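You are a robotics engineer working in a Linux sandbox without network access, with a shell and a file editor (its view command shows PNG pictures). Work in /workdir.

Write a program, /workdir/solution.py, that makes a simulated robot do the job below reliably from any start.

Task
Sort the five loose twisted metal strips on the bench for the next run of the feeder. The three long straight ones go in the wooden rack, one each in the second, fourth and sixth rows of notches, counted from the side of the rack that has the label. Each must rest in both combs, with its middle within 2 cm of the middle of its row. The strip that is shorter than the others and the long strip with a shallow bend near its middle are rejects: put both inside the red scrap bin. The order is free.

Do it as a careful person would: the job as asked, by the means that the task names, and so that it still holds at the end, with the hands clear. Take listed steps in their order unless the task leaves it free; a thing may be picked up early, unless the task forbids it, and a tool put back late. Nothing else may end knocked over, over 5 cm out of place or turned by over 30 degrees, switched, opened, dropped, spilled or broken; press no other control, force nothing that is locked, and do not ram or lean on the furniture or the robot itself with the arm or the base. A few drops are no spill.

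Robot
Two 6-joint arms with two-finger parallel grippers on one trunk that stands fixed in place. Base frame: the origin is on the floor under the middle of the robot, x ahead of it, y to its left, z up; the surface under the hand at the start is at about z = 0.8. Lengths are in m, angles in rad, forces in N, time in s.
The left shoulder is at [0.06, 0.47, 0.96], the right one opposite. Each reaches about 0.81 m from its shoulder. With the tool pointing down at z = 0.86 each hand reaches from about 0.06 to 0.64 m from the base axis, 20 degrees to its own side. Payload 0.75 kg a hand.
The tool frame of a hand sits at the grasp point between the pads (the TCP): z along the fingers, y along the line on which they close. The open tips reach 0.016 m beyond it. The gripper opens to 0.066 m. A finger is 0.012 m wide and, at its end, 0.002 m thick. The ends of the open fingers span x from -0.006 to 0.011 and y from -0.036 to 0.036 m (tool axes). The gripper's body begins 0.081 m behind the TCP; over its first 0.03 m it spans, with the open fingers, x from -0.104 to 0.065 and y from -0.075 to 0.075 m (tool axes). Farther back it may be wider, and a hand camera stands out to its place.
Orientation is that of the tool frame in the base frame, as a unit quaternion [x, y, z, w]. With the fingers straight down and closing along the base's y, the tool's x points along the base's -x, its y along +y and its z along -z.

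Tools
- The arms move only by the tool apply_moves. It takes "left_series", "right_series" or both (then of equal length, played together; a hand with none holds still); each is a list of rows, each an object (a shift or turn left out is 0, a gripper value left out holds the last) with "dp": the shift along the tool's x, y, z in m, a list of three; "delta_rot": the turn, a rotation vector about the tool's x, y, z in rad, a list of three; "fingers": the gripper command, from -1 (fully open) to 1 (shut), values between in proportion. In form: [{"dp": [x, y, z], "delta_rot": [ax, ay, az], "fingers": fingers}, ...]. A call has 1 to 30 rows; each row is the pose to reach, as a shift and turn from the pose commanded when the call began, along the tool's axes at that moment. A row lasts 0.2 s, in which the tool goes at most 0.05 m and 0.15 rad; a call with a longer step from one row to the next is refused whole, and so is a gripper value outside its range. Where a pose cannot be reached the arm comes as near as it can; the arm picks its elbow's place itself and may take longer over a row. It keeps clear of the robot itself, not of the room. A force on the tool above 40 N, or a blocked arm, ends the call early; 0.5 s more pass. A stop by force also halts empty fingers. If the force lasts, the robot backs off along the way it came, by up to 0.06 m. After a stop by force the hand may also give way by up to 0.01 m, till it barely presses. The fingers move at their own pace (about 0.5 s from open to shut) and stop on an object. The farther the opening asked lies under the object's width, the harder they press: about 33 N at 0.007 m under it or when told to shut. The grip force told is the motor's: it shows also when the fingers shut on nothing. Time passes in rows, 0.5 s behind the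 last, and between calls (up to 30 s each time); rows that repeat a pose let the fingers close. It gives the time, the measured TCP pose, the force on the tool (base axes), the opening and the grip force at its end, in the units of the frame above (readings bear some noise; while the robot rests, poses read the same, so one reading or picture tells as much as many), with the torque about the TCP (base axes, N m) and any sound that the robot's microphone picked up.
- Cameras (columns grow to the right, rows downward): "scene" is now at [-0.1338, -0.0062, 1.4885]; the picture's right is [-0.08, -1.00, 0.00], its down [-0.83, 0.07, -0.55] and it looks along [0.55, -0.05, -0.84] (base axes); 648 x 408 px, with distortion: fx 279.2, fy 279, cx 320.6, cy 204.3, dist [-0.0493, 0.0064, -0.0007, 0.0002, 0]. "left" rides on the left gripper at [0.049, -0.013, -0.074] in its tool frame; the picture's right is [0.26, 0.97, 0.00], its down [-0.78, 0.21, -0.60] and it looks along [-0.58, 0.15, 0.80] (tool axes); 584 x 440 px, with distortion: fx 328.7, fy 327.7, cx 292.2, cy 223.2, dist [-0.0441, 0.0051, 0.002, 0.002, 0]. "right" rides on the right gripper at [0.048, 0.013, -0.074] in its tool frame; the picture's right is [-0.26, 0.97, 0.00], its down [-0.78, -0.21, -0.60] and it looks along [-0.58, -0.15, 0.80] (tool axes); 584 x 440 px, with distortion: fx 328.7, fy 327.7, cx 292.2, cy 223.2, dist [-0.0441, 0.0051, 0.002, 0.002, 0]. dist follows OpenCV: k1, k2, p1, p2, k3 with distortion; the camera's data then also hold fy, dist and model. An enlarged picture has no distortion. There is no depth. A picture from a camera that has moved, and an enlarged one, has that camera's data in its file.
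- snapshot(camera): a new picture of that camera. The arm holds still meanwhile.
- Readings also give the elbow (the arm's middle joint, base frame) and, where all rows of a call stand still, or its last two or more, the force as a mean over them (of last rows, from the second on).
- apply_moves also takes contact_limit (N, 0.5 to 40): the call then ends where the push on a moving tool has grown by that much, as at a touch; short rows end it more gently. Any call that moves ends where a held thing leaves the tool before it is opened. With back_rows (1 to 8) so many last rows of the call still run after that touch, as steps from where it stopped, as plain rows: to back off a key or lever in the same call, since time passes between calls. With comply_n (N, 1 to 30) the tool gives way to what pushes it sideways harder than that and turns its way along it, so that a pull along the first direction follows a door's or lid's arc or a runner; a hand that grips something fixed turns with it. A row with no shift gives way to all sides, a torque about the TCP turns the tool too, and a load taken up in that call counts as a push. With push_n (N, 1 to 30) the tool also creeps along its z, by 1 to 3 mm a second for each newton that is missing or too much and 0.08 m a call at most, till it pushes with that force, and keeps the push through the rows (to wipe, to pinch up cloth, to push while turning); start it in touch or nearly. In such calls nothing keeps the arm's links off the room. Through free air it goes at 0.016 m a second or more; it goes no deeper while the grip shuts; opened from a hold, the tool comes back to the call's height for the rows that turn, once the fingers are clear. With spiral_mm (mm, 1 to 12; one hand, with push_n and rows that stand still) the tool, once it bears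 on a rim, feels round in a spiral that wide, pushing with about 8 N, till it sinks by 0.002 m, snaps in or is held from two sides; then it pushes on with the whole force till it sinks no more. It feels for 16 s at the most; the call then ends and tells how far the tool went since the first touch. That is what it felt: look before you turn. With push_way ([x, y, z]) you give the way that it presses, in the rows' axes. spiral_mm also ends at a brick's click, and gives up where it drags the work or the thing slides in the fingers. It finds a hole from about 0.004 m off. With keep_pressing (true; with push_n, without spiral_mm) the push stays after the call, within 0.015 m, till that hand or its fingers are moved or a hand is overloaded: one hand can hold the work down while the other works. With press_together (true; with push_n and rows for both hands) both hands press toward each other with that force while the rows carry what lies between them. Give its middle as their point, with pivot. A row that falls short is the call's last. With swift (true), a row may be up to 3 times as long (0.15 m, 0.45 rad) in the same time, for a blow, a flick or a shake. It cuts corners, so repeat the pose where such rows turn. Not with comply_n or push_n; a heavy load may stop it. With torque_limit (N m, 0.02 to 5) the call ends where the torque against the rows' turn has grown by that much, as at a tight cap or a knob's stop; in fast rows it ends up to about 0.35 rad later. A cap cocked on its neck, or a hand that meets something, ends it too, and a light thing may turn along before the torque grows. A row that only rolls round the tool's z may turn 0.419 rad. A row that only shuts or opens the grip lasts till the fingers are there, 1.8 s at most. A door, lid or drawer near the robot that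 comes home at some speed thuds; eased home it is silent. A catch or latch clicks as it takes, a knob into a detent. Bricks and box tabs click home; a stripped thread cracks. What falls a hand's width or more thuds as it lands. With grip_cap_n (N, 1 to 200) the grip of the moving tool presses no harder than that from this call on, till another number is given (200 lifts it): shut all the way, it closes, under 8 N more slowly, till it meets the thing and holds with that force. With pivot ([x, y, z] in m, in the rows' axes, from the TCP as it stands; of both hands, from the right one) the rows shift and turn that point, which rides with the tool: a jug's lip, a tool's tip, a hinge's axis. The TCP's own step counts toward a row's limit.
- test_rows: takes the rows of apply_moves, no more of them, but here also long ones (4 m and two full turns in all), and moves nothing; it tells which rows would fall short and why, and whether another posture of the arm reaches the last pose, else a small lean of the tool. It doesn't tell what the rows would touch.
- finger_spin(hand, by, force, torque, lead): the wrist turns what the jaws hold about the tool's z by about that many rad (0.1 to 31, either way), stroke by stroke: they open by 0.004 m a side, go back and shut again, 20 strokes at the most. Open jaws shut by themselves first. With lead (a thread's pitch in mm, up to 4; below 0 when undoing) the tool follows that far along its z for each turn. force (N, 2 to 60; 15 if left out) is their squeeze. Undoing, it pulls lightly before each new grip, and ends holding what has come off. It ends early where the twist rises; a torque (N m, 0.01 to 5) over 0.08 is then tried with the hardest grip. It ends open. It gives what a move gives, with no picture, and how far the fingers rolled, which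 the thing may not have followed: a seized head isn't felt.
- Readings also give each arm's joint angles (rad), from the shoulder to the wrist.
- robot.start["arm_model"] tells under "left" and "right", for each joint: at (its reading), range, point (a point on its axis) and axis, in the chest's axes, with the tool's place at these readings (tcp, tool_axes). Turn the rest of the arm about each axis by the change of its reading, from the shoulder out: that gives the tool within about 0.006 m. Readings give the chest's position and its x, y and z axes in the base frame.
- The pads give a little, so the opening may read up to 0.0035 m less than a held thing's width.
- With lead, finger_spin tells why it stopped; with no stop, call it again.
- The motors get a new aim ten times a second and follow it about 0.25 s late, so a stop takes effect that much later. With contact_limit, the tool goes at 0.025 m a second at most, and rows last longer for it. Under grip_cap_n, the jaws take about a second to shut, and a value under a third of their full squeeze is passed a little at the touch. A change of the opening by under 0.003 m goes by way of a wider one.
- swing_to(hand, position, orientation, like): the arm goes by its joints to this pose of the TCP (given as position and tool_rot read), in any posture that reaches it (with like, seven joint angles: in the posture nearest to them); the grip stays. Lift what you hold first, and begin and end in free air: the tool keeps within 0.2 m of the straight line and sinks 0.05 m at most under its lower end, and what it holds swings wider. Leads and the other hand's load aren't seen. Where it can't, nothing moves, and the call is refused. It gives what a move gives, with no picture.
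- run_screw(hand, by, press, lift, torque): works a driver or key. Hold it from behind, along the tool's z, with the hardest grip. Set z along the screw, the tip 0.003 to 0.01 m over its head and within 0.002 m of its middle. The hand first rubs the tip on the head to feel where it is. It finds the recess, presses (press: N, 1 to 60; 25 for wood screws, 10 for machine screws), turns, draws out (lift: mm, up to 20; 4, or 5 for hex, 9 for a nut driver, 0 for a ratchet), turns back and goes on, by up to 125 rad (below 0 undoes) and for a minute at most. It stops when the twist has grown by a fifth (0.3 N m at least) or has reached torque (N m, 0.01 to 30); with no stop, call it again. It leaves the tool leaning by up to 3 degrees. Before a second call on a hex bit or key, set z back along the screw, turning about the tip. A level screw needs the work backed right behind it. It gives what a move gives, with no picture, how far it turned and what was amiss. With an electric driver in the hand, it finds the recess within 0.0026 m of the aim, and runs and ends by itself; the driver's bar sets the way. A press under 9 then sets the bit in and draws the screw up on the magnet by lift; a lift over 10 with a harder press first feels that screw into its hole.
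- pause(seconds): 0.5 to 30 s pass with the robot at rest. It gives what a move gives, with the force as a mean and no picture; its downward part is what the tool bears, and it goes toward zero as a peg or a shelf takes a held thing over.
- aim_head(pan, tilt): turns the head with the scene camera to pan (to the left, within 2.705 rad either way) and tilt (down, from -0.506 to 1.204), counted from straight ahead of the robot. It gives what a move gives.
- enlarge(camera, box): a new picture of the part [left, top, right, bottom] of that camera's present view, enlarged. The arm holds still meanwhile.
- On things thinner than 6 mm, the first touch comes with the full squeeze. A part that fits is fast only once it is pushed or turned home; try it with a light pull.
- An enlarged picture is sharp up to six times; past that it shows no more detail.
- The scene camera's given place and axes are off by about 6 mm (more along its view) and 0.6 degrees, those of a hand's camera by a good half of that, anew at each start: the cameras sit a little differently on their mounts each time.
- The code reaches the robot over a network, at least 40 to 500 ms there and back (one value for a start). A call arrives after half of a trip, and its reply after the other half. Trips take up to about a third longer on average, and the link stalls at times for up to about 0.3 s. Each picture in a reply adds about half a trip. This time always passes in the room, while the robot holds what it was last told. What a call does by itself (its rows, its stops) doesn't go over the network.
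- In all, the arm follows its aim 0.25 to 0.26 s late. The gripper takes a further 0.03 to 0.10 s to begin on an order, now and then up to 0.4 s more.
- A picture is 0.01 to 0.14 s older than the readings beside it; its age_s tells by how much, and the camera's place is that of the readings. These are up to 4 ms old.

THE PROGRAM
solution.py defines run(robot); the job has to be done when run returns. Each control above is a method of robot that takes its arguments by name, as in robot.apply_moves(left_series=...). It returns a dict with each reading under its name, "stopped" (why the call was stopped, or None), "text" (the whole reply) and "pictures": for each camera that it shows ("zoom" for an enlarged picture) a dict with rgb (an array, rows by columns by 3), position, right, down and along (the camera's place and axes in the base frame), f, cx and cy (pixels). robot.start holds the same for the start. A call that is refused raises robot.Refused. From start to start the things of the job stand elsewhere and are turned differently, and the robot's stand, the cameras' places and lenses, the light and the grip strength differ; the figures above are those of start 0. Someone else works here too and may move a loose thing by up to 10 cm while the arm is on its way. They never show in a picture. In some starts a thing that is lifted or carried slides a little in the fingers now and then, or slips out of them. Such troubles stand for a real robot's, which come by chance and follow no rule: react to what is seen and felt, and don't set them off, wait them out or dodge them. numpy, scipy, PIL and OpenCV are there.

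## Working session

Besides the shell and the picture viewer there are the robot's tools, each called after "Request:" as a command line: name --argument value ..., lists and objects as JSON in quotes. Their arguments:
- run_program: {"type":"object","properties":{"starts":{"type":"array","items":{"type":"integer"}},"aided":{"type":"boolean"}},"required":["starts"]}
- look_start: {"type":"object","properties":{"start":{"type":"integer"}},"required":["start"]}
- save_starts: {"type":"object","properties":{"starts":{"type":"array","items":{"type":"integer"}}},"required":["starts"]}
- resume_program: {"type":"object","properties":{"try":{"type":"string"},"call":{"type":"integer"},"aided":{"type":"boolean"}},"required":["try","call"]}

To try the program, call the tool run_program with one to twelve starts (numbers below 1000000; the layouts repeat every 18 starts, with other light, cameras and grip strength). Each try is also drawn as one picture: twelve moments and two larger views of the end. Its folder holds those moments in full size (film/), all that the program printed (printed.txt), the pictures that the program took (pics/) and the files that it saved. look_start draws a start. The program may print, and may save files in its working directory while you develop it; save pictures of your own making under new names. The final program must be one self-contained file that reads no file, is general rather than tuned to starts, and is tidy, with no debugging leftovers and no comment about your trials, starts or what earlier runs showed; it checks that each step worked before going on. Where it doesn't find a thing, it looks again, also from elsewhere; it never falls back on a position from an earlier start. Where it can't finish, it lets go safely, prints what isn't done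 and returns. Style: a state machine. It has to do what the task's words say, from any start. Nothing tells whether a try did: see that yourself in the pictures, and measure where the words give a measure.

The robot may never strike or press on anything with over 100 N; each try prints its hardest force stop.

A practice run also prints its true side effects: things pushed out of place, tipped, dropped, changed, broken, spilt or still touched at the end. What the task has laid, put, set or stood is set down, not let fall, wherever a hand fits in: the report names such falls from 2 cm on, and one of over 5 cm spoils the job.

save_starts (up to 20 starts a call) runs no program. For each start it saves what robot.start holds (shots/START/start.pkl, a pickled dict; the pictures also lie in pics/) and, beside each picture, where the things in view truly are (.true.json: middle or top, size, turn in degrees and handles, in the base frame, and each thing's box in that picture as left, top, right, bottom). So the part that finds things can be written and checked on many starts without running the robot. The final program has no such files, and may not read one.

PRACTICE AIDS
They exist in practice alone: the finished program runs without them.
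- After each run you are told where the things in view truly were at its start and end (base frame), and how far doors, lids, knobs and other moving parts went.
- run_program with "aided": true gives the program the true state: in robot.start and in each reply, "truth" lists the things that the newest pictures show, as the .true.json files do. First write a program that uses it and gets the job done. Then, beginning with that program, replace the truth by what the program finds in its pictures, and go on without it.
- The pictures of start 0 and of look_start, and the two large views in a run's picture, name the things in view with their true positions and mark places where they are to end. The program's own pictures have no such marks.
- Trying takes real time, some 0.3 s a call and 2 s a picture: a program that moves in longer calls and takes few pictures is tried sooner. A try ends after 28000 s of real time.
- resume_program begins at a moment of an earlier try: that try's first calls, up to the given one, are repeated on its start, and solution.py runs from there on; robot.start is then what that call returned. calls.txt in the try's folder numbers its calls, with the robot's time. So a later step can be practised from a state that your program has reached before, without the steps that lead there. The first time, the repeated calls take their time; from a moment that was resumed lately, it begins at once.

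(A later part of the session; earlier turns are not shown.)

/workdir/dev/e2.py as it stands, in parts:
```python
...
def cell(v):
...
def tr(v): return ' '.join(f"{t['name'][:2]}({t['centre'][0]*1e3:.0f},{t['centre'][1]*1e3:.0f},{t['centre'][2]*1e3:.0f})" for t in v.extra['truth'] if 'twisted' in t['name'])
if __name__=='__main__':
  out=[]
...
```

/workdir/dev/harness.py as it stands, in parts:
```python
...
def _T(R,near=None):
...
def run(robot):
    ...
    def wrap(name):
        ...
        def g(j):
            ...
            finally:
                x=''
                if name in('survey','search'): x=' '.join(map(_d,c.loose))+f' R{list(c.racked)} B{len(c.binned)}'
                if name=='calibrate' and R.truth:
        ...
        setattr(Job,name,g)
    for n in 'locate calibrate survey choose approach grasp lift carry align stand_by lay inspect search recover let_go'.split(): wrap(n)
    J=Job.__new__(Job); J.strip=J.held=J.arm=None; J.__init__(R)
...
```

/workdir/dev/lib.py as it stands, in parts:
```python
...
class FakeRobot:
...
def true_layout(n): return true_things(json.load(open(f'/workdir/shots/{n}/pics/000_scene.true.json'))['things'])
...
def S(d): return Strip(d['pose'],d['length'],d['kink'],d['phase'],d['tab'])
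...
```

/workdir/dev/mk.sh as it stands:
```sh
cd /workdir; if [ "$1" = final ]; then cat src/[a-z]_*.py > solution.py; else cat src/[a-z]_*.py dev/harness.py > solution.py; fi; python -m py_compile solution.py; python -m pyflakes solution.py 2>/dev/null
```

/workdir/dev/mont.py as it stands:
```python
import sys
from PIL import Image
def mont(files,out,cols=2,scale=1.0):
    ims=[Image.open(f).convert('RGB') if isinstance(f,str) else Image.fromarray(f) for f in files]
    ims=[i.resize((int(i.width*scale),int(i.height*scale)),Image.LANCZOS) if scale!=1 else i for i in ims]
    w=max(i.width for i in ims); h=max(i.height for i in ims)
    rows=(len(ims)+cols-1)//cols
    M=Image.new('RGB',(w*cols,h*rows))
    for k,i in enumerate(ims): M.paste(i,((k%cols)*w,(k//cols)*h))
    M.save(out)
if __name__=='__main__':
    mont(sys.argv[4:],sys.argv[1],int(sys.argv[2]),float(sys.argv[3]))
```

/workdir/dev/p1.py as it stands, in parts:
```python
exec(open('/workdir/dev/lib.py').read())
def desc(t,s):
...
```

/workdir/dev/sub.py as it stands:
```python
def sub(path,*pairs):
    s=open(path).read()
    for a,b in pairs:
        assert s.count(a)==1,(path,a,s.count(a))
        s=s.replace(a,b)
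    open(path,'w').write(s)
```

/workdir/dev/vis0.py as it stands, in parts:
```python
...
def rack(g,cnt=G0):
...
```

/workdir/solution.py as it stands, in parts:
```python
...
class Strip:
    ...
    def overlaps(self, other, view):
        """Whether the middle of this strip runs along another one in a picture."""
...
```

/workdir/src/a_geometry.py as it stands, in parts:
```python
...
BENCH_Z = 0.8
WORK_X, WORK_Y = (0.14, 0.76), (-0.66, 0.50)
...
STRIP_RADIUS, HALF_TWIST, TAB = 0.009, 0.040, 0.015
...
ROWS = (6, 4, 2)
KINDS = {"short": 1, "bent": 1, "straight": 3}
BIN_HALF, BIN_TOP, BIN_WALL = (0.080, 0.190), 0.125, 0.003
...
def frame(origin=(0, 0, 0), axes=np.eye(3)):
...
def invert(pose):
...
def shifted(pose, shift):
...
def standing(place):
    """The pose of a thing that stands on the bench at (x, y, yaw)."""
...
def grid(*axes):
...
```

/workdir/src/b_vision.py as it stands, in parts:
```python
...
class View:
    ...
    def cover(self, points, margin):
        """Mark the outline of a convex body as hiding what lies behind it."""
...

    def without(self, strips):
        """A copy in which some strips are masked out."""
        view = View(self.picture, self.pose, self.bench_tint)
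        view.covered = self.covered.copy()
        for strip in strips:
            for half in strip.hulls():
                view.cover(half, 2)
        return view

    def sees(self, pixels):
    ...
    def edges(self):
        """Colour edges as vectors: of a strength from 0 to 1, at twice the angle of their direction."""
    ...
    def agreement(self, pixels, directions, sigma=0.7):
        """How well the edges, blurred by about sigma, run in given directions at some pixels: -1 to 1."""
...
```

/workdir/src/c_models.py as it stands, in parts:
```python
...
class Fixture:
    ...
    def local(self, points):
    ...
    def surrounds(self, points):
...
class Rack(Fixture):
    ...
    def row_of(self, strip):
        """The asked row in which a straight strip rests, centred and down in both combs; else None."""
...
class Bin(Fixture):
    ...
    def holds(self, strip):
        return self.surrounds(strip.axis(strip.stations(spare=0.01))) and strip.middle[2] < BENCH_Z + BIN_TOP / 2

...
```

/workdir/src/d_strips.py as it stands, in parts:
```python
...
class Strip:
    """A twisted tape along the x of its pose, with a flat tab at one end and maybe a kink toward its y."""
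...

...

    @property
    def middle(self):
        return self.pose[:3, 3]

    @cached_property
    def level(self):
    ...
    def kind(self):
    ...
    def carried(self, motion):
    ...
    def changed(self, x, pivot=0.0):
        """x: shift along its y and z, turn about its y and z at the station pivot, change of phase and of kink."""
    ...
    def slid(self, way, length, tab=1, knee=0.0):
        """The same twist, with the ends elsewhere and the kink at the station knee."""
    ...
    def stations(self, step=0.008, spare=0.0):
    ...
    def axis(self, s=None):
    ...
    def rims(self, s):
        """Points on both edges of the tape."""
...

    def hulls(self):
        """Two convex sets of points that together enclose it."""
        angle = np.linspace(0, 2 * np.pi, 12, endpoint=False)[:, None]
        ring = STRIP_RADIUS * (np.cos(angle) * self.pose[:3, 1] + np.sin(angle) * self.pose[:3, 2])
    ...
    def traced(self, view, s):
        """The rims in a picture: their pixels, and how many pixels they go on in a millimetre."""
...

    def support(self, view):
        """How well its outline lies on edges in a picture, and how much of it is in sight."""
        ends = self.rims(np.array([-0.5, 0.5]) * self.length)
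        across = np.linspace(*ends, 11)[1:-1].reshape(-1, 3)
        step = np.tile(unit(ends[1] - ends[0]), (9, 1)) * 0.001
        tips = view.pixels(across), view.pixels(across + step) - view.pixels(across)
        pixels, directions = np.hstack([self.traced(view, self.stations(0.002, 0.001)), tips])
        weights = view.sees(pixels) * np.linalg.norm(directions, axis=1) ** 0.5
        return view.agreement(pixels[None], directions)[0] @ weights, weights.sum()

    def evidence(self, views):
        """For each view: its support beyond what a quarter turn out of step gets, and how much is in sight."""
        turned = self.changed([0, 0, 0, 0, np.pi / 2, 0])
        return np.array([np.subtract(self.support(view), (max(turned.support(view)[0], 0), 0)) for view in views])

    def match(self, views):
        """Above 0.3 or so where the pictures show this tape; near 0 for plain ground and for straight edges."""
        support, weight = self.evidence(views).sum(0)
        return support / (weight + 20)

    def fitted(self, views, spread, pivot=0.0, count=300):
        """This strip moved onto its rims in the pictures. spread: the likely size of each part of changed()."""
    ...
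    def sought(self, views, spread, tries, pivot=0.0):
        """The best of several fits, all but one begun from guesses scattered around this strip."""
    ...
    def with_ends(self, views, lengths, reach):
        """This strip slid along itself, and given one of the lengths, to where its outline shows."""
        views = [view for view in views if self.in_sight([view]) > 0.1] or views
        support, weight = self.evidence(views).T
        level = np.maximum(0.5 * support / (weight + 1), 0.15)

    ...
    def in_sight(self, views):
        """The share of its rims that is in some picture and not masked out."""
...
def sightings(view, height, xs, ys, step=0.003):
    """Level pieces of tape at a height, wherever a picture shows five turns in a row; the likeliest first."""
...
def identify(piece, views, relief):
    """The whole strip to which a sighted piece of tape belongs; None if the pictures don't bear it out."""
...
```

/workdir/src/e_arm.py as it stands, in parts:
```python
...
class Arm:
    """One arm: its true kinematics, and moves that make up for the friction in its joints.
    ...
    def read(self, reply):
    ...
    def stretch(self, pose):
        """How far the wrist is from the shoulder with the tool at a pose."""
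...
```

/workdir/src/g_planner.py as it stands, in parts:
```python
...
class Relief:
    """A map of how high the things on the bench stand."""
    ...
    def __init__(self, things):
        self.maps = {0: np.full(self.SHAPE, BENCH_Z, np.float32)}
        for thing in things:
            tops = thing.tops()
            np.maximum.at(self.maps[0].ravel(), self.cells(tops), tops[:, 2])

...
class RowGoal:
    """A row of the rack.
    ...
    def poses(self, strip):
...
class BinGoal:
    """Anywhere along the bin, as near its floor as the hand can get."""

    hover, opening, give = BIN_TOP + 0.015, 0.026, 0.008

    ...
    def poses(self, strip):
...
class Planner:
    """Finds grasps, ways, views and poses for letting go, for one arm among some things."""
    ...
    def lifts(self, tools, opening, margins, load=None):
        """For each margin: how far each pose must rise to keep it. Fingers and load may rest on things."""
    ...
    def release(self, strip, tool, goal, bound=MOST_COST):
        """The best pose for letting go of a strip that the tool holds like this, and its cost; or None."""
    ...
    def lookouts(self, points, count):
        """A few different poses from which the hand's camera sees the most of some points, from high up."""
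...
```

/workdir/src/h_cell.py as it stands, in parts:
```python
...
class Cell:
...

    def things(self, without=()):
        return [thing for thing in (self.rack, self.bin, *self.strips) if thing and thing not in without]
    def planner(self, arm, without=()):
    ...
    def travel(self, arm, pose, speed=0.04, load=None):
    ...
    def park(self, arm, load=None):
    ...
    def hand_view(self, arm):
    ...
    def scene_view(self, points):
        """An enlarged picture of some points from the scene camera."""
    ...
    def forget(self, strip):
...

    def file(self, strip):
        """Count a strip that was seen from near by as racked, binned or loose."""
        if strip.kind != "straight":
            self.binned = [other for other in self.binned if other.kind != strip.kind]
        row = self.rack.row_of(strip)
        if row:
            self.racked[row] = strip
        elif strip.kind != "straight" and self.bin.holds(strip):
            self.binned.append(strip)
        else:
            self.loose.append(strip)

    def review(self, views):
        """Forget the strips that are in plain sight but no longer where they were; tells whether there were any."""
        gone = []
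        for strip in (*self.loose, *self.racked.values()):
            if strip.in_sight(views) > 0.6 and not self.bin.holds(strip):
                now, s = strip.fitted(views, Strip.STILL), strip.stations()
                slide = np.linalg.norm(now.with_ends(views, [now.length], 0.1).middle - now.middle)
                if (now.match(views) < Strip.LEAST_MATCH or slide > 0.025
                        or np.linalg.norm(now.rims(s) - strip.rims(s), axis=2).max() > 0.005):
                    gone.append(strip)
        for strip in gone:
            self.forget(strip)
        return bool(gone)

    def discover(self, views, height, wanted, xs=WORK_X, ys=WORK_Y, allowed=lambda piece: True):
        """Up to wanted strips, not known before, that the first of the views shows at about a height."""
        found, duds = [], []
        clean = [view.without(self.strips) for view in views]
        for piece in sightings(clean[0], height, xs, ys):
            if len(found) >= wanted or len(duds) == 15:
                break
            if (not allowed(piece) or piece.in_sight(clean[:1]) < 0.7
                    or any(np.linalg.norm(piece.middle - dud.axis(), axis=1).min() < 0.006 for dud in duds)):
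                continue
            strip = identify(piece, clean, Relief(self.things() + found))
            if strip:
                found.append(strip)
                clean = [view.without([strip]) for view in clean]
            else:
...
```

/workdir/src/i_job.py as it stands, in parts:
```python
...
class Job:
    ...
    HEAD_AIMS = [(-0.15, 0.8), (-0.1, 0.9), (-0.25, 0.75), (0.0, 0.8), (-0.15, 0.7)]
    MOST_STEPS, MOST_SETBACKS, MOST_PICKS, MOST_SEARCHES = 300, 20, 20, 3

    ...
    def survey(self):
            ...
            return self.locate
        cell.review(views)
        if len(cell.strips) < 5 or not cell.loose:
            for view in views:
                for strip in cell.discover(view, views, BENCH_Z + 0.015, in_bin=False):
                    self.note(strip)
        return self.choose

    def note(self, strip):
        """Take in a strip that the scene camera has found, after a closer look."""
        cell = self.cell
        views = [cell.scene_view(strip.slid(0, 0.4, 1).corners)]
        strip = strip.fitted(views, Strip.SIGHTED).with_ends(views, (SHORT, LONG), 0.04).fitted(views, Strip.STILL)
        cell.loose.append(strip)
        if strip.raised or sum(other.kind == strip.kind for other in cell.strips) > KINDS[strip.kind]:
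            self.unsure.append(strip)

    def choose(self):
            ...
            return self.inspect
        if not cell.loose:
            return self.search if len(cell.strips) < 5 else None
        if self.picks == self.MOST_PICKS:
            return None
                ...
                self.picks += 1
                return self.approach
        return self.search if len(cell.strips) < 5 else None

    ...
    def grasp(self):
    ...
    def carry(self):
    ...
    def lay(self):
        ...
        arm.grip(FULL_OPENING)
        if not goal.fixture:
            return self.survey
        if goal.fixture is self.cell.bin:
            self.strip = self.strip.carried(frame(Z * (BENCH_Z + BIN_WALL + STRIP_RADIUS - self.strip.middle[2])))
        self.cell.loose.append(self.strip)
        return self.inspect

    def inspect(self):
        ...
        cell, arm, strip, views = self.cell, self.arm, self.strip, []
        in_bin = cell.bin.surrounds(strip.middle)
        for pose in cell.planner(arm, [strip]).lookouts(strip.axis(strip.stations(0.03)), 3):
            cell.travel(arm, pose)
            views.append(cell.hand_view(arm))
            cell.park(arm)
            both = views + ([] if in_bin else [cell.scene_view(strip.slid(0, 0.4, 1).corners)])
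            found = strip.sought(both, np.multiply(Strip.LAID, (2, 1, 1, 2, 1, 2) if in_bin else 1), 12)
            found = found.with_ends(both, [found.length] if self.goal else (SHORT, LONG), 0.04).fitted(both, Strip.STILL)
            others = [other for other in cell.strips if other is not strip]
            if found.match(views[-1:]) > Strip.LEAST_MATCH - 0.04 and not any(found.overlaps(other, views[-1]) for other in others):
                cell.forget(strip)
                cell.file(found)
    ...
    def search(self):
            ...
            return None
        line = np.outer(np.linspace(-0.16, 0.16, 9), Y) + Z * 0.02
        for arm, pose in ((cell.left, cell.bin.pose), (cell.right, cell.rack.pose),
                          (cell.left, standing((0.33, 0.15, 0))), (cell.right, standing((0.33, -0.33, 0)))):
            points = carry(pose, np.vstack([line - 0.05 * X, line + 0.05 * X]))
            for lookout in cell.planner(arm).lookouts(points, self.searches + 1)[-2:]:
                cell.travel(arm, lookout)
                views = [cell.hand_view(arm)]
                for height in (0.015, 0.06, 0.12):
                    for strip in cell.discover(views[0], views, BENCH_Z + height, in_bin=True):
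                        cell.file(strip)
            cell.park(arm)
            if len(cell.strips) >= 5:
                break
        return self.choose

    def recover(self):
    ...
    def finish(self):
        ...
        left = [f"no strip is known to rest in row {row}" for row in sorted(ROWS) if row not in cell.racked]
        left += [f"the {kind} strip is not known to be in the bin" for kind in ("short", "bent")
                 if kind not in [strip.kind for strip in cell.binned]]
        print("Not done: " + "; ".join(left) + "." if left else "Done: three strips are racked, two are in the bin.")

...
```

```bash
cd /workdir && cat > /tmp/ed.py <<'EOF'
import sys,re; sys.path.insert(0,'/workdir/dev')
from sub import sub
sub('src/d_strips.py',
('''    def evidence(self, views):
        """For each view: its support beyond what a quarter turn out of step gets, and how much is in sight."""
        turned = self.changed([0, 0, 0, 0, np.pi / 2, 0])
        return np.array([np.subtract(self.support(view), (max(turned.support(view)[0], 0), 0)) for view in views])

''',''),
('''        """Above 0.3 or so where the pictures show this tape; near 0 for plain ground and for straight edges."""
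        support, weight = self.evidence(views).sum(0)
        return support / (weight + 20)
''','''        """Its support beyond what a quarter turn out of step gets: about 0.4 on tape, near 0 on other things."""
        support, weight = self.supports(views).sum(1)
        chance = self.changed([0, 0, 0, 0, np.pi / 2, 0]).supports(views)[0].clip(0).sum()
        return (support - chance) / (weight + 20)
'''),
('''    def support(self, view):
        """How well its outline lies on edges in a picture, and how much of it is in sight."""
''','''    def supports(self, views):
        """For each view: how well its outline lies on edges, and how much of it is in sight."""
'''),
('''        tips = view.pixels(across), view.pixels(across + step) - view.pixels(across)
        pixels, directions = np.hstack([self.traced(view, self.stations(0.002, 0.001)), tips])
        weights = view.sees(pixels) * np.linalg.norm(directions, axis=1) ** 0.5
        return view.agreement(pixels[None], directions)[0] @ weights, weights.sum()
''','''        results = []
        for view in views:
            tips = view.pixels(across), view.pixels(across + step) - view.pixels(across)
            pixels, directions = np.hstack([self.traced(view, self.stations(0.002, 0.001)), tips])
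            weights = view.sees(pixels) * np.linalg.norm(directions, axis=1) ** 0.5
            results.append((view.agreement(pixels[None], directions)[0] @ weights, weights.sum()))
        return np.transpose(results)
'''),
('''        support, weight = self.evidence(views).T
        level''','''        support, weight = self.supports(views)
        level'''),
('''.evidence(views).T
''','''.supports(views)
'''))
sub('src/b_vision.py',
('''    def without(self, strips):
        """A copy in which some strips are masked out."""''','''    def without(self, things):
        """A copy in which some things are masked out."""'''),
('''        for strip in strips:
            for half in strip.hulls():
                view.cover(half, 2)''','''        for thing in things:
            for part in thing.hulls():
                view.cover(part, 2)'''))
sub('src/c_models.py',
('''    @property
    def corners(self):
        return carry(self.pose, self.CORNERS)
''','''    def hulls(self):
        return [carry(self.pose, self.CORNERS)]
'''),
('''        return self.surrounds(strip.axis(strip.stations(spare=0.01))) and strip.middle[2] < BENCH_Z + BIN_TOP / 2''',
'''        return self.surrounds(strip.axis(strip.stations(spare=0.05))) and strip.middle[2] < BENCH_Z + BIN_TOP / 2'''))
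s=open('src/h_cell.py').read()
i=s.index('    def file(self, strip):')
s=s[:i]+'''    def file(self, strip):
        """Count a strip that was seen from near by as racked, binned or loose."""
        row = self.rack.row_of(strip)
        if row:
            self.racked[row] = strip
        else:
            (self.binned if self.bin.holds(strip) else self.loose).append(strip)

    def review(self, views):
        """Forget the strips that are in plain sight but no longer where they were."""
        for strip in (*self.loose, *self.racked.values()):
            if strip.in_sight(views) > 0.6:
                now, s = strip.fitted(views, Strip.STILL), strip.stations()
                slide = np.linalg.norm(now.with_ends(views, [now.length], 0.1).middle - now.middle)
                if (now.match(views) < Strip.LEAST_MATCH or slide > 0.025
                        or np.linalg.norm(now.rims(s) - strip.rims(s), axis=2).max() > 0.005):
                    self.forget(strip)

    def discover(self, views, height, xs=WORK_X, ys=WORK_Y):
        """Those of the missing strips that the first of the views shows at about a height."""
        found, duds = [], []
        if not self.missing:
            return found
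        views, relief = [view.without(self.strips) for view in views], Relief(self.things())
        for piece in sightings(views[0], height, xs, ys):
            if len(found) == self.missing or len(duds) == 15:
                break
            if (piece.in_sight(views[:1]) < 0.7
                    or any(np.linalg.norm(piece.middle - dud.axis(), axis=1).min() < 0.006 for dud in duds)):
                continue
            strip = identify(piece, views, relief)
            if strip:
                found.append(strip)
                views, relief = [view.without([strip]) for view in views], Relief(self.things() + found)
            else:
                duds.append(piece)
        return found

    def sweep(self, arm, place, heights, count):
        """Look for missing strips around a place with a hand's camera, from up to count poses."""
        points = carry(place, grid((-0.05, 0.05), np.linspace(-0.16, 0.16, 9), [0.02]).reshape(-1, 3))
        xs, ys = np.column_stack([points.min(0) - 0.06, points.max(0) + 0.06])[:2]
        for lookout in self.planner(arm).lookouts(points, count):
            if self.missing:
                self.travel(arm, lookout)
                view = self.hand_view(arm)
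                for height in heights:
                    for strip in self.discover([view], BENCH_Z + height, xs, ys):
                        self.file(strip)
        self.park(arm)
'''
s=s.replace('''    def things(self, without=()):''','''    @property
    def missing(self):
        return max(sum(KINDS.values()) - len(self.strips), 0)

    def things(self, without=()):''')
open('src/h_cell.py','w').write(s)
sub('src/i_job.py',
('''        cell.review(views)
        if len(cell.strips) < 5 or not cell.loose:
            for view in views:
                for strip in cell.discover(view, views, BENCH_Z + 0.015, in_bin=False):
                    self.note(strip)
''','''        views = [view.without([cell.bin]) for view in views]
        cell.review(views)
        for order in (views, views[::-1]):
            for strip in cell.discover(order, BENCH_Z + 0.015):
                self.note(strip)
'''),
('''        views = [cell.scene_view(strip.slid(0, 0.4, 1).corners)]
        strip = strip.fitted''','''        views = [cell.scene_view(strip.slid(0, 0.4).corners)]
        strip = strip.fitted'''),
('''        if strip.raised or sum(other.kind == strip.kind for other in cell.strips) > KINDS[strip.kind]:
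            self.unsure.append(strip)
''','''        alike = [other for other in (*cell.loose, *cell.racked.values()) if other.kind == strip.kind]
        self.unsure += alike if len(alike) > KINDS[strip.kind] else [strip] * int(strip.raised)
'''),
('''        if not cell.loose:
            return self.search if len(cell.strips) < 5 else None
        if self.picks''','''        if self.picks'''),
('''                return self.approach
        return self.search if len(cell.strips) < 5 else None''','''                return self.approach
        return self.search if cell.missing else None'''),
('''        if not goal.fixture:
            return self.survey
        if goal.fixture is self.cell.bin:
            self.strip = self.strip.carried(frame(Z * (BENCH_Z + BIN_WALL + STRIP_RADIUS - self.strip.middle[2])))
        self.cell.loose.append(self.strip)
        return self.inspect
''','''        if goal.fixture is self.cell.rack:
            self.cell.loose.append(self.strip)
            return self.inspect
        return self.check_bin if goal.fixture else self.survey

    def check_bin(self):
        """Count the strips in the bin afresh."""
        self.cell.binned = []
        self.cell.sweep(self.arm, self.cell.bin.pose, [0.012], 3)
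        return self.survey
'''),
('''        in_bin = cell.bin.surrounds(strip.middle)
''','''        others = [other for other in cell.strips if other is not strip]
'''),
('''            views.append(cell.hand_view(arm))
            cell.park(arm)
            both = views + ([] if in_bin else [cell.scene_view(strip.slid(0, 0.4, 1).corners)])
            found = strip.sought(both, np.multiply(Strip.LAID, (2, 1, 1, 2, 1, 2) if in_bin else 1), 12)
''','''            views.append(cell.hand_view(arm).without(others))
            cell.park(arm)
            both = views + [cell.scene_view(strip.slid(0, 0.4).corners).without(others)]
            found = strip.sought(both, Strip.LAID, 12)
'''),
('''            others = [other for other in cell.strips if other is not strip]
            if found.match(views[-1:]) > Strip.LEAST_MATCH - 0.04 and not any(found.overlaps(other, views[-1]) for other in others):
''','''            if found.match(views[-1:]) > Strip.LEAST_MATCH - 0.04:
'''),
('''        line = np.outer(np.linspace(-0.16, 0.16, 9), Y) + Z * 0.02
        for arm, pose in ((cell.left, cell.bin.pose), (cell.right, cell.rack.pose),
                          (cell.left, standing((0.33, 0.15, 0))), (cell.right, standing((0.33, -0.33, 0)))):
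            points = carry(pose, np.vstack([line - 0.05 * X, line + 0.05 * X]))
            for lookout in cell.planner(arm).lookouts(points, self.searches + 1)[-2:]:
                cell.travel(arm, lookout)
                views = [cell.hand_view(arm)]
                for height in (0.015, 0.06, 0.12):
                    for strip in cell.discover(views[0], views, BENCH_Z + height, in_bin=True):
                        cell.file(strip)
            cell.park(arm)
            if len(cell.strips) >= 5:
                break
        return self.choose
''','''        for arm, place in ((cell.left, cell.bin.pose), (cell.right, cell.rack.pose),
                           (cell.left, standing((0.33, 0.15, 0))), (cell.right, standing((0.33, -0.33, 0)))):
            cell.sweep(arm, place, (0.015, 0.06, 0.12), 2 * self.searches)
        return self.survey
'''),
('''MOST_PICKS, MOST_SEARCHES = 300, 20, 20, 3''','''MOST_PICKS, MOST_SEARCHES = 300, 20, 20, 2'''),
('''        left += [f"the {kind} strip is not known to be in the bin" for kind in ("short", "bent")
                 if kind not in [strip.kind for strip in cell.binned]]
''','''        if len(cell.binned) != 2:
            left.append(f"{len(cell.binned)} strips are known to be in the bin, not the two rejects")
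'''))
sub('dev/harness.py',
("if name in('survey','search'): x=","if name=='check_bin': x=' '.join(map(_d,c.binned))+' '+' '.join(_T(R,s.middle) for s in c.binned)\n                if name in('survey','search'): x="),
("lay inspect search","lay inspect check_bin search"))
EOF
python /tmp/ed.py; grep -n "\.corners" src/*.py; cat dev/p1.py; sh dev/mk.sh
```

```text
src/i_job.py:71:        views = [cell.scene_view(strip.slid(0, 0.4).corners)]
src/i_job.py:164:        views.append(cell.scene_view(strip.corners + np.sign(strip.corners - strip.middle) * 0.02))
src/i_job.py:239:            both = views + [cell.scene_view(strip.slid(0, 0.4).corners).without(others)]
exec(open('/workdir/dev/lib.py').read())
def desc(t,s):
    h=invert(t)@s.pose; return f'st {-(t[:3,3]-s.middle)@s.pose[:3,0]*-1e3:4.0f} x_y {t[1,0]:+.0f} lean {np.degrees(np.arcsin(t[0,2])):3.0f} {np.degrees(np.arcsin(t[1,2])):3.0f}'
for n in map(int,sys.argv[2:]):
    rb=FakeRobot(n); rack,bin_,S=true_layout(n); L=Arm(rb,'left'); R=Arm(rb,'right')
    rows=list(ROWS)
    for s in sorted(S,key=lambda s:(s.kind=='bent',-s.middle[0])):
        if sys.argv[1]=='bin' and s.kind=='straight': continue
        S.remove(s); t0=time.time()
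        goal=RowGoal(rack,rows.pop(0)) if s.kind=='straight' else BinGoal(bin_)
        P=Planner(R if s.kind=='straight' else L,[rack,bin_]+S)
        g=P.grasp(s,goal)
        if g is None: print(n,s.kind,'none'); continue
        t,tc=P.release(s,g,goal); dt=time.time()-t0
        s2=s.at(t@invert(g)@s.pose); fall=s2.middle[2]-.812
        if s.kind!='straight': s2.pose[2,3]=.812
        S.append(s2.at(s2.pose)); up=frame(Z*goal.hover)@t
        m=lambda t,o:[int(1e3*a) for a,l in zip(P.MARGINS,P.lifts(t[None],o,P.MARGINS)[:,0]) if l<1e-4][:1]
        print(n,s.kind[:4],desc(g,s),m(g,.03),'|',f'c {tc:.1f}',desc(t,s2)[-12:],m(t,goal.opening),f'fall {fall*1e3:.0f}',np.int32(goal.fixture.local(s2.middle)[:2]*1e3),f'str {P.arm.stretch(g):.3f} {P.arm.stretch(t):.3f} {P.arm.stretch(up):.3f}',all(P.arm.posture(a) is not None for a in(g,t,up)),round(dt,1))
```

```bash
cd /workdir && cat > dev/p1.py <<'EOF'
exec(open('/workdir/dev/lib.py').read())
def plan(n,only='bin'):
    rb=FakeRobot(n); rack,bin_,S=true_layout(n); L=Arm(rb,'left'); R=Arm(rb,'right')
    rows=list(ROWS); o=[]
    for s in sorted(S,key=lambda s:(list(KINDS).index(s.kind),-s.middle[0])):
        if only=='bin' and s.kind=='straight': continue
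        S.remove(s); t0=time.time()
        goal=RowGoal(rack,rows.pop(0)) if s.kind=='straight' else BinGoal(bin_)
        P=Planner(R if s.kind=='straight' else L,[rack,bin_]+S)
        g=P.grasp(s,goal,lambda t:0)
        if g is None: o.append(f'{s.kind} none'); continue
        t,tc=P.release(s,g,goal); dt=time.time()-t0
        s2=s.carried(t@invert(g)); fall=s2.middle[2]-.812; low=s2.axis()[:,2].min()-.812
        m=lambda t,o:[int(1e3*a) for a,l in zip(P.MARGINS,P.lifts(t[None],o,P.MARGINS)[:,0]) if l<1e-4][:1]
        o.append(f"{s.kind[:2]} st{(s.middle-g[:3,3])@s.pose[:3,0]*1e3:4.0f} c{tc:3.0f} lean{np.int32(np.degrees(t[:2,2]))} m{m(t,goal.opening)} fall {fall*1e3:2.0f}/{low*1e3:2.0f} x{goal.fixture.local(s2.middle)[0]*1e3:3.0f} str{P.arm.stretch(frame(Z*goal.hover)@t):.2f}")
        if s.kind!='straight': s2=Strip(shifted(s2.level,Z*(.812-s2.middle[2])),s2.length,s2.kink)
        S.append(s2)
    print(n,' | '.join(o))
if __name__=='__main__':
    for n in map(int,sys.argv[2:]): plan(n,sys.argv[1])
EOF
OMP_NUM_THREADS=1 timeout 550 python dev/p1.py bin $(seq 0 17)
```

```text
0 sh st -41 c  7 lean[27  4] m[8] fall 10/10 x-56 str0.56 | be st  26 c 10 lean[28 -8] m[8] fall 20/18 x-52 str0.56
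1 sh st -41 c  6 lean[27  4] m[8] fall 10/10 x-56 str0.54 | be st  66 c  9 lean[24  6] m[8] fall 18/18 x-52 str0.56
2 sh st  -1 c  6 lean[22  2] m[8] fall 15/15 x-48 str0.52 | be st -15 c  8 lean[22  1] m[8] fall 18/18 x-44 str0.55
3 sh st  71 c 16 lean[27  0] m[6] fall  4/ 4 x 52 str0.57 | be st -17 c 35 lean[43  0] m[4] fall 23/19 x-48 str0.55
4 sh st -41 c  8 lean[22  0] m[8] fall 15/15 x 48 str0.57 | be st -56 c 10 lean[26 -1] m[8] fall 19/19 x 56 str0.57
5 sh st  -1 c 11 lean[27  0] m[8] fall 10/10 x-56 str0.57 | be st  24 c 10 lean[ 23 -13] m[8] fall 20/18 x-48 str0.56
6 sh st  -9 c  8 lean[22  0] m[8] fall 15/15 x 48 str0.57 | be st  26 c 11 lean[20  1] m[8] fall 18/18 x 44 str0.58
7 sh st -41 c 11 lean[27  0] m[6] fall  4/ 4 x 52 str0.56 | be st -55 c 18 lean[27 -1] m[6] fall 20/19 x 56 str0.58
8 sh st  -1 c  7 lean[22  0] m[8] fall 15/15 x 48 str0.54 | be st  25 c 10 lean[11  1] m[8] fall 20/19 x 28 str0.57
9 sh st -43 c 18 lean[ 24 -21] m[8] fall 13/13 x-56 str0.58 | be st  27 c 38 lean[ 37 -10] m[4] fall 21/18 x 52 str0.49
10 sh st  31 c 12 lean[27  0] m[6] fall  4/ 4 x 52 str0.57 | be st  24 c 11 lean[ 28 -14] m[8] fall 20/18 x 52 str0.57
11 sh st  -1 c  7 lean[22  0] m[8] fall 12/12 x 48 str0.56 | be st -13 c 11 lean[24  0] m[8] fall 22/20 x 56 str0.57
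12 sh st  -9 c  7 lean[22  0] m[8] fall 12/12 x-48 str0.56 | be st -16 c 10 lean[28  0] m[8] fall 20/18 x-52 str0.56
13 sh st  31 c 10 lean[22  0] m[8] fall 15/15 x 48 str0.57 | be st  26 c 10 lean[ 26 -13] m[8] fall 20/18 x 52 str0.56
14 sh st  -9 c  8 lean[22  0] m[8] fall 15/15 x 48 str0.57 | be st  22 c 12 lean[20  0] m[8] fall 20/18 x 44 str0.58
15 sh st  -1 c  7 lean[22  0] m[8] fall 15/15 x-48 str0.55 | be st -16 c 11 lean[23  0] m[8] fall 19/18 x-48 str0.57
16 sh st  71 c 16 lean[27  0] m[6] fall  4/ 4 x 52 str0.57 | be st  66 c 17 lean[ 26 -13] m[6] fall 20/18 x 52 str0.57
17 sh st  34 c  9 lean[ 28 -13] m[8] fall 17/17 x 56 str0.56 | be st -58 c 10 lean[ 23 -14] m[8] fall 19/18 x 52 str0.57
```

```bash
cd /workdir && sed -i 's/hover, opening, give = BIN_TOP + 0.015, 0.026, 0.008/hover, opening, give = BIN_TOP + 0.015, 0.026, 0.006/' src/g_planner.py && sh dev/mk.sh
```

```text
(no output)
```

Request:
run_program --starts '[1,3,9,16]' --aided true

```text
start 1: the program ran to its end; ended at 694 s after 281 calls; force stops 0; side effects: none; picture: runs/009_start1/film.png
truly, at the start (base frame, m): twisted metal strip middle [0.443, -0.334, 0.809], turned -90.0 degrees; sixth rack groove top [0.64, -0.28, 0.824], turned -90.0 degrees; twisted metal strip middle [0.338, -0.329, 0.809], turned -90.0 degrees; fourth rack groove top [0.58, -0.28, 0.824], turned -90.0 degrees; twisted metal strip middle [0.231, -0.327, 0.809], turned -90.0 degrees; second rack groove top [0.52, -0.28, 0.824], turned -90.0 degrees; short twisted strip middle [0.262, 0.222, 0.809], turned 95.0 degrees; red scrap bin middle [0.522, 0.084, 0.862], turned -170.0 degrees; bent twisted strip middle [0.379, 0.12, 0.809], turned -90.0 degrees; second tube brush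 tuft middle [0.471, 0.402, 0.814], slid to -0.0 (shut 0.0, open 0.002); first tube brush tuft middle [0.479, 0.402, 0.814], slid to -0.0 (shut 0.0, open 0.002); red emergency stop middle [0.628, 0.458, 0.892], slid to 0.0 (shut 0.0, open 0.008); third tube brush tuft middle [0.471, 0.402, 0.806], slid to -0.0 (shut 0.0, open 0.002); fourth tube brush tuft middle [0.479, 0.402, 0.806], slid to -0.0 (shut 0.0, open 0.002); black lift switch middle [0.628, 0.525, 0.876], turned to 0.0 degrees (shut 0.0, open 60.0); brass push rod middle [0.524, 0.55, 0.81], turned -89.0 degrees
truly, at the end (base frame, m): twisted metal strip middle [0.654, -0.28, 0.833], turned -90.0 degrees; sixth rack groove top [0.655, -0.28, 0.824], turned -90.0 degrees; twisted metal strip middle [0.595, -0.279, 0.833], turned -90.0 degrees; fourth rack groove top [0.595, -0.28, 0.824], turned -90.0 degrees; twisted metal strip middle [0.535, -0.278, 0.833], turned -90.0 degrees; second rack groove top [0.535, -0.28, 0.824], turned -90.0 degrees; short twisted strip middle [0.575, 0.135, 0.813], turned 99.0 degrees; red scrap bin middle [0.522, 0.084, 0.862], turned -170.0 degrees; bent twisted strip middle [0.563, 0.102, 0.821], turned -90.0 degrees; second tube brush tuft middle [0.471, 0.402, 0.814], slid to -0.0 (shut 0.0, open 0.002); first tube brush tuft middle [0.479, 0.402, 0.814], slid to -0.0 (shut 0.0, open 0.002); third tube brush tuft middle [0.471, 0.402, 0.806], slid to -0.0 (shut 0.0, open 0.002); red emergency stop middle [0.628, 0.458, 0.892], slid to 0.0 (shut 0.0, open 0.008); brass push rod middle [0.524, 0.55, 0.81], turned -89.0 degrees; pliers middle [0.571, -0.533, 0.808], turned 0.0 degrees; black lift switch middle [0.628, 0.525, 0.876], turned to 0.0 degrees (shut 0.0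, open 60.0)
truly, parts that move: second tube brush tuft slides from 0 (shut) to 2 (open) mm: -0 at the start, -0 to -0 on the way, -0 at the end; first tube brush tuft slides from 0 (shut) to 2 (open) mm: -0 at the start, -0 to -0 on the way, -0 at the end; red emergency stop slides from 0 (shut) to 8 (open) mm: 0 at the start, 0 to 0 on the way, 0 at the end; third tube brush tuft slides from 0 (shut) to 2 (open) mm: -0 at the start, -0 to -0 on the way, -0 at the end; fourth tube brush tuft slides from 0 (shut) to 2 (open) mm: -0 at the start, -0 to -0 on the way, -0 at the end; black lift switch turns from 0 (shut) to 60 (open) degrees: 0 at the start, 0 to 0 on the way, 0 at the end; green feed button slides from 0 (shut) to 5 (open) mm: -0 at the start, -0 to -0 on the way, -0 at the end; blue reset button slides from 0 (shut) to 5 (open) mm: -0 at the start, -0 to -0 on the way, -0 at the end
Done: three strips are racked, two are in the bin.
picks 6 time 686.3

start 3: the program ran to its end; ended at 2675 s after 903 calls; force stops 1, the hardest at 46 N; side effects: none; picture: runs/009_start3/film.png
truly, at the start (base frame, m): twisted metal strip middle [0.46, -0.38, 0.809], turned -90.0 degrees; sixth rack groove top [0.69, -0.33, 0.824], turned -90.0 degrees; twisted metal strip middle [0.39, -0.375, 0.809], turned -90.0 degrees; fourth rack groove top [0.63, -0.33, 0.824], turned -90.0 degrees; twisted metal strip middle [0.257, -0.338, 0.809], turned -90.0 degrees; second rack groove top [0.57, -0.33, 0.824], turned -90.0 degrees; short twisted strip middle [0.31, 0.093, 0.809], turned -96.0 degrees; red scrap bin middle [0.57, 0.07, 0.862], turned 0.0 degrees; bent twisted strip middle [0.408, 0.078, 0.809], turned -98.0 degrees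; second tube brush tuft middle [0.521, 0.352, 0.814], slid to -0.0 (shut 0.0, open 0.002); first tube brush tuft middle [0.529, 0.352, 0.814], slid to -0.0 (shut 0.0, open 0.002); third tube brush tuft middle [0.521, 0.352, 0.806], slid to -0.0 (shut 0.0, open 0.002); brass push rod middle [0.574, 0.5, 0.81], turned -89.0 degrees; red emergency stop middle [0.678, 0.408, 0.892], slid to 0.0 (shut 0.0, open 0.008); black lift switch middle [0.678, 0.475, 0.876], turned to 0.0 degrees (shut 0.0, open 60.0); green feed button middle [0.678, 0.54, 0.87], slid to -0.0 (shut 0.0, open 0.005)
truly, at the end (base frame, m): twisted metal strip middle [0.743, -0.322, 0.823], turned -107.0 degrees; sixth rack groove top [0.728, -0.323, 0.824], turned -99.0 degrees; twisted metal strip middle [0.739, -0.309, 0.839], turned -110.0 degrees; fourth rack groove top [0.669, -0.313, 0.824], turned -99.0 degrees; twisted metal strip middle [0.257, -0.338, 0.809], turned -90.0 degrees; second rack groove top [0.61, -0.304, 0.824], turned -99.0 degrees; short twisted strip middle [0.607, 0.108, 0.813], turned -90.0 degrees; red scrap bin middle [0.57, 0.07, 0.862], turned 0.0 degrees; bent twisted strip middle [0.633, 0.08, 0.813], turned -93.0 degrees; second tube brush tuft middle [0.521, 0.352, 0.814], slid to -0.0 (shut 0.0, open 0.002); first tube brush tuft middle [0.529, 0.352, 0.814], slid to -0.0 (shut 0.0, open 0.002); third tube brush tuft middle [0.521, 0.352, 0.806], slid to -0.0 (shut 0.0, open 0.002); fourth tube brush tuft middle [0.529, 0.352, 0.806], slid to -0.0 (shut 0.0, open 0.002); marker pen middle [0.34, 0.75, 0.809], turned -90.0 degrees
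truly, parts that move: second tube brush tuft slides from 0 (shut) to 2 (open) mm: -0 at the start, -0 to -0 on the way, -0 at the end; first tube brush tuft slides from 0 (shut) to 2 (open) mm: -0 at the start, -0 to -0 on the way, -0 at the end; third tube brush tuft slides from 0 (shut) to 2 (open) mm: -0 at the start, -0 to -0 on the way, -0 at the end; red emergency stop slides from 0 (shut) to 8 (open) mm: 0 at the start, 0 to 0 on the way, 0 at the end; black lift switch turns from 0 (shut) to 60 (open) degrees: 0 at the start, 0 to 0 on the way, 0 at the end; green feed button slides from 0 (shut) to 5 (open) mm: -0 at the start, -0 to -0 on the way, -0 at the end; black pusher bar slides from 0 (shut) to 68 (open) mm: 0 at the start, 0 to 0 on the way, 0 at the end; wooden strip lift slides from 0 (shut) to 50 (open) mm: -0 at the start, -0 to -0 on the way, -0 at the end
lift: the strip in the fingers cannot be made out
lift: the strip in the fingers cannot be made out
lift: the strip in the fingers cannot be made out
lift: the strip in the fingers cannot be made out
grasp: there is no strip in the fingers
grasp: the right arm stopped: stopped in row 3 (right hand): the force on the tool passed its limit at 46 N (the readings are from after the stop); the commanded pose is now the measured one
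align: the strip cannot be laid down as it is held
lift: the strip cannot be laid down as it is held
inspect: the strip is not to be seen where it should lie
align: the strip in the fingers cannot be made out
lift: the strip in the fingers cannot be made out
lift: the strip in the fingers cannot be made out
lift: the strip in the fingers cannot be made out
Not done: no strip is known to rest in row 2; no strip is known to rest in row 4; no strip is known to rest in row 6.
picks 11 time 2673.9

start 9: the program ran to its end; ended at 563 s after 257 calls; force stops 0; side effects: none; picture: runs/009_start9/film.png
truly, at the start (base frame, m): twisted metal strip middle [0.474, -0.33, 0.809], turned -90.0 degrees; sixth rack groove top [0.69, -0.28, 0.824], turned -90.0 degrees; twisted metal strip middle [0.364, -0.326, 0.809], turned -90.0 degrees; fourth rack groove top [0.63, -0.28, 0.824], turned -90.0 degrees; twisted metal strip middle [0.304, -0.313, 0.809], turned -90.0 degrees; second rack groove top [0.57, -0.28, 0.824], turned -90.0 degrees; short twisted strip middle [0.275, 0.195, 0.809], turned 102.0 degrees; red scrap bin middle [0.587, 0.127, 0.862], turned 164.0 degrees; bent twisted strip middle [0.406, 0.089, 0.809], turned 82.0 degrees; second tube brush tuft middle [0.521, 0.402, 0.814], slid to -0.0 (shut 0.0, open 0.002); first tube brush tuft middle [0.529, 0.402, 0.814], slid to -0.0 (shut 0.0, open 0.002); third tube brush tuft middle [0.521, 0.402, 0.806], slid to -0.0 (shut 0.0, open 0.002); red emergency stop middle [0.678, 0.458, 0.892], slid to 0.0 (shut 0.0, open 0.008); brass push rod middle [0.574, 0.55, 0.81], turned -89.0 degrees; black lift switch middle [0.678, 0.525, 0.876], turned to 0.0 degrees (shut 0.0, open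 60.0); green feed button middle [0.678, 0.59, 0.87], slid to -0.0 (shut 0.0, open 0.005)
truly, at the end (base frame, m): twisted metal strip middle [0.69, -0.279, 0.833], turned -90.0 degrees; sixth rack groove top [0.69, -0.28, 0.824], turned -90.0 degrees; twisted metal strip middle [0.631, -0.28, 0.833], turned -90.0 degrees; fourth rack groove top [0.63, -0.28, 0.824], turned -90.0 degrees; twisted metal strip middle [0.571, -0.279, 0.833], turned -90.0 degrees; second rack groove top [0.57, -0.28, 0.824], turned -90.0 degrees; short twisted strip middle [0.645, 0.109, 0.813], turned 72.0 degrees; red scrap bin middle [0.586, 0.127, 0.862], turned 164.0 degrees; bent twisted strip middle [0.621, 0.123, 0.813], turned 68.0 degrees; second tube brush tuft middle [0.521, 0.402, 0.814], slid to -0.0 (shut 0.0, open 0.002); first tube brush tuft middle [0.529, 0.402, 0.814], slid to -0.0 (shut 0.0, open 0.002); third tube brush tuft middle [0.521, 0.402, 0.806], slid to -0.0 (shut 0.0, open 0.002); fourth tube brush tuft middle [0.529, 0.402, 0.806], slid to -0.0 (shut 0.0, open 0.002)
truly, parts that move: second tube brush tuft slides from 0 (shut) to 2 (open) mm: -0 at the start, -0 to -0 on the way, -0 at the end; first tube brush tuft slides from 0 (shut) to 2 (open) mm: -0 at the start, -0 to -0 on the way, -0 at the end; third tube brush tuft slides from 0 (shut) to 2 (open) mm: -0 at the start, -0 to -0 on the way, -0 at the end; red emergency stop slides from 0 (shut) to 8 (open) mm: 0 at the start, 0 to 0 on the way, 0 at the end; black lift switch turns from 0 (shut) to 60 (open) degrees: 0 at the start, 0 to 0 on the way, 0 at the end; green feed button slides from 0 (shut) to 5 (open) mm: -0 at the start, -0 to -0 on the way, -0 at the end; fourth tube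 brush tuft slides from 0 (shut) to 2 (open) mm: -0 at the start, -0 to -0 on the way, -0 at the end; black pusher bar slides from 0 (shut) to 68 (open) mm: 0 at the start, 0 to 0 on the way, 0 at the end
Done: three strips are racked, two are in the bin.
picks 5 time 557.2

start 16: the program ran to its end; ended at 604 s after 274 calls; force stops 0; side effects: none; picture: runs/009_start16/film.png
truly, at the start (base frame, m): twisted metal strip middle [0.475, -0.378, 0.809], turned -90.0 degrees; sixth rack groove top [0.69, -0.33, 0.824], turned -90.0 degrees; twisted metal strip middle [0.361, -0.383, 0.809], turned -90.0 degrees; fourth rack groove top [0.63, -0.33, 0.824], turned -90.0 degrees; twisted metal strip middle [0.293, -0.379, 0.809], turned -90.0 degrees; second rack groove top [0.57, -0.33, 0.824], turned -90.0 degrees; short twisted strip middle [0.293, 0.028, 0.809], turned -98.0 degrees; red scrap bin middle [0.57, 0.07, 0.862], turned 0.0 degrees; bent twisted strip middle [0.408, 0.078, 0.809], turned -93.0 degrees; second tube brush tuft middle [0.521, 0.352, 0.814], slid to -0.0 (shut 0.0, open 0.002); first tube brush tuft middle [0.529, 0.352, 0.814], slid to -0.0 (shut 0.0, open 0.002); third tube brush tuft middle [0.521, 0.352, 0.806], slid to -0.0 (shut 0.0, open 0.002); brass push rod middle [0.574, 0.5, 0.81], turned -89.0 degrees; red emergency stop middle [0.678, 0.408, 0.892], slid to 0.0 (shut 0.0, open 0.008); black lift switch middle [0.678, 0.475, 0.876], turned to 0.0 degrees (shut 0.0, open 60.0); green feed button middle [0.678, 0.54, 0.87], slid to -0.0 (shut 0.0, open 0.005)
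truly, at the end (base frame, m): twisted metal strip middle [0.696, -0.328, 0.833], turned -90.0 degrees; sixth rack groove top [0.697, -0.329, 0.824], turned -90.0 degrees; twisted metal strip middle [0.637, -0.329, 0.833], turned -90.0 degrees; fourth rack groove top [0.637, -0.329, 0.824], turned -90.0 degrees; twisted metal strip middle [0.577, -0.325, 0.833], turned -90.0 degrees; second rack groove top [0.577, -0.329, 0.824], turned -90.0 degrees; short twisted strip middle [0.613, 0.111, 0.813], turned -91.0 degrees; red scrap bin middle [0.57, 0.07, 0.862], turned 0.0 degrees; bent twisted strip middle [0.572, 0.064, 0.813], turned -91.0 degrees; second tube brush tuft middle [0.521, 0.352, 0.814], slid to -0.0 (shut 0.0, open 0.002); first tube brush tuft middle [0.529, 0.352, 0.814], slid to -0.0 (shut 0.0, open 0.002); third tube brush tuft middle [0.521, 0.352, 0.806], slid to -0.0 (shut 0.0, open 0.002); fourth tube brush tuft middle [0.529, 0.352, 0.806], slid to -0.0 (shut 0.0, open 0.002); marker pen middle [0.34, 0.75, 0.809], turned -90.0 degrees; brass push rod middle [0.574, 0.5, 0.81], turned -89.0 degrees
truly, parts that move: second tube brush tuft slides from 0 (shut) to 2 (open) mm: -0 at the start, -0 to -0 on the way, -0 at the end; first tube brush tuft slides from 0 (shut) to 2 (open) mm: -0 at the start, -0 to -0 on the way, -0 at the end; third tube brush tuft slides from 0 (shut) to 2 (open) mm: -0 at the start, -0 to -0 on the way, -0 at the end; red emergency stop slides from 0 (shut) to 8 (open) mm: 0 at the start, 0 to 0 on the way, 0 at the end; black lift switch turns from 0 (shut) to 60 (open) degrees: 0 at the start, 0 to 0 on the way, 0 at the end; green feed button slides from 0 (shut) to 5 (open) mm: -0 at the start, -0 to -0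 on the way, -0 at the end; black pusher bar slides from 0 (shut) to 68 (open) mm: 0 at the start, 0 to 0 on the way, 0 at the end; blue reset button slides from 0 (shut) to 5 (open) mm: -0 at the start, -0 to -0 on the way, -0 at the end
Done: three strips are racked, two are in the bin.
picks 6 time 598.7
```

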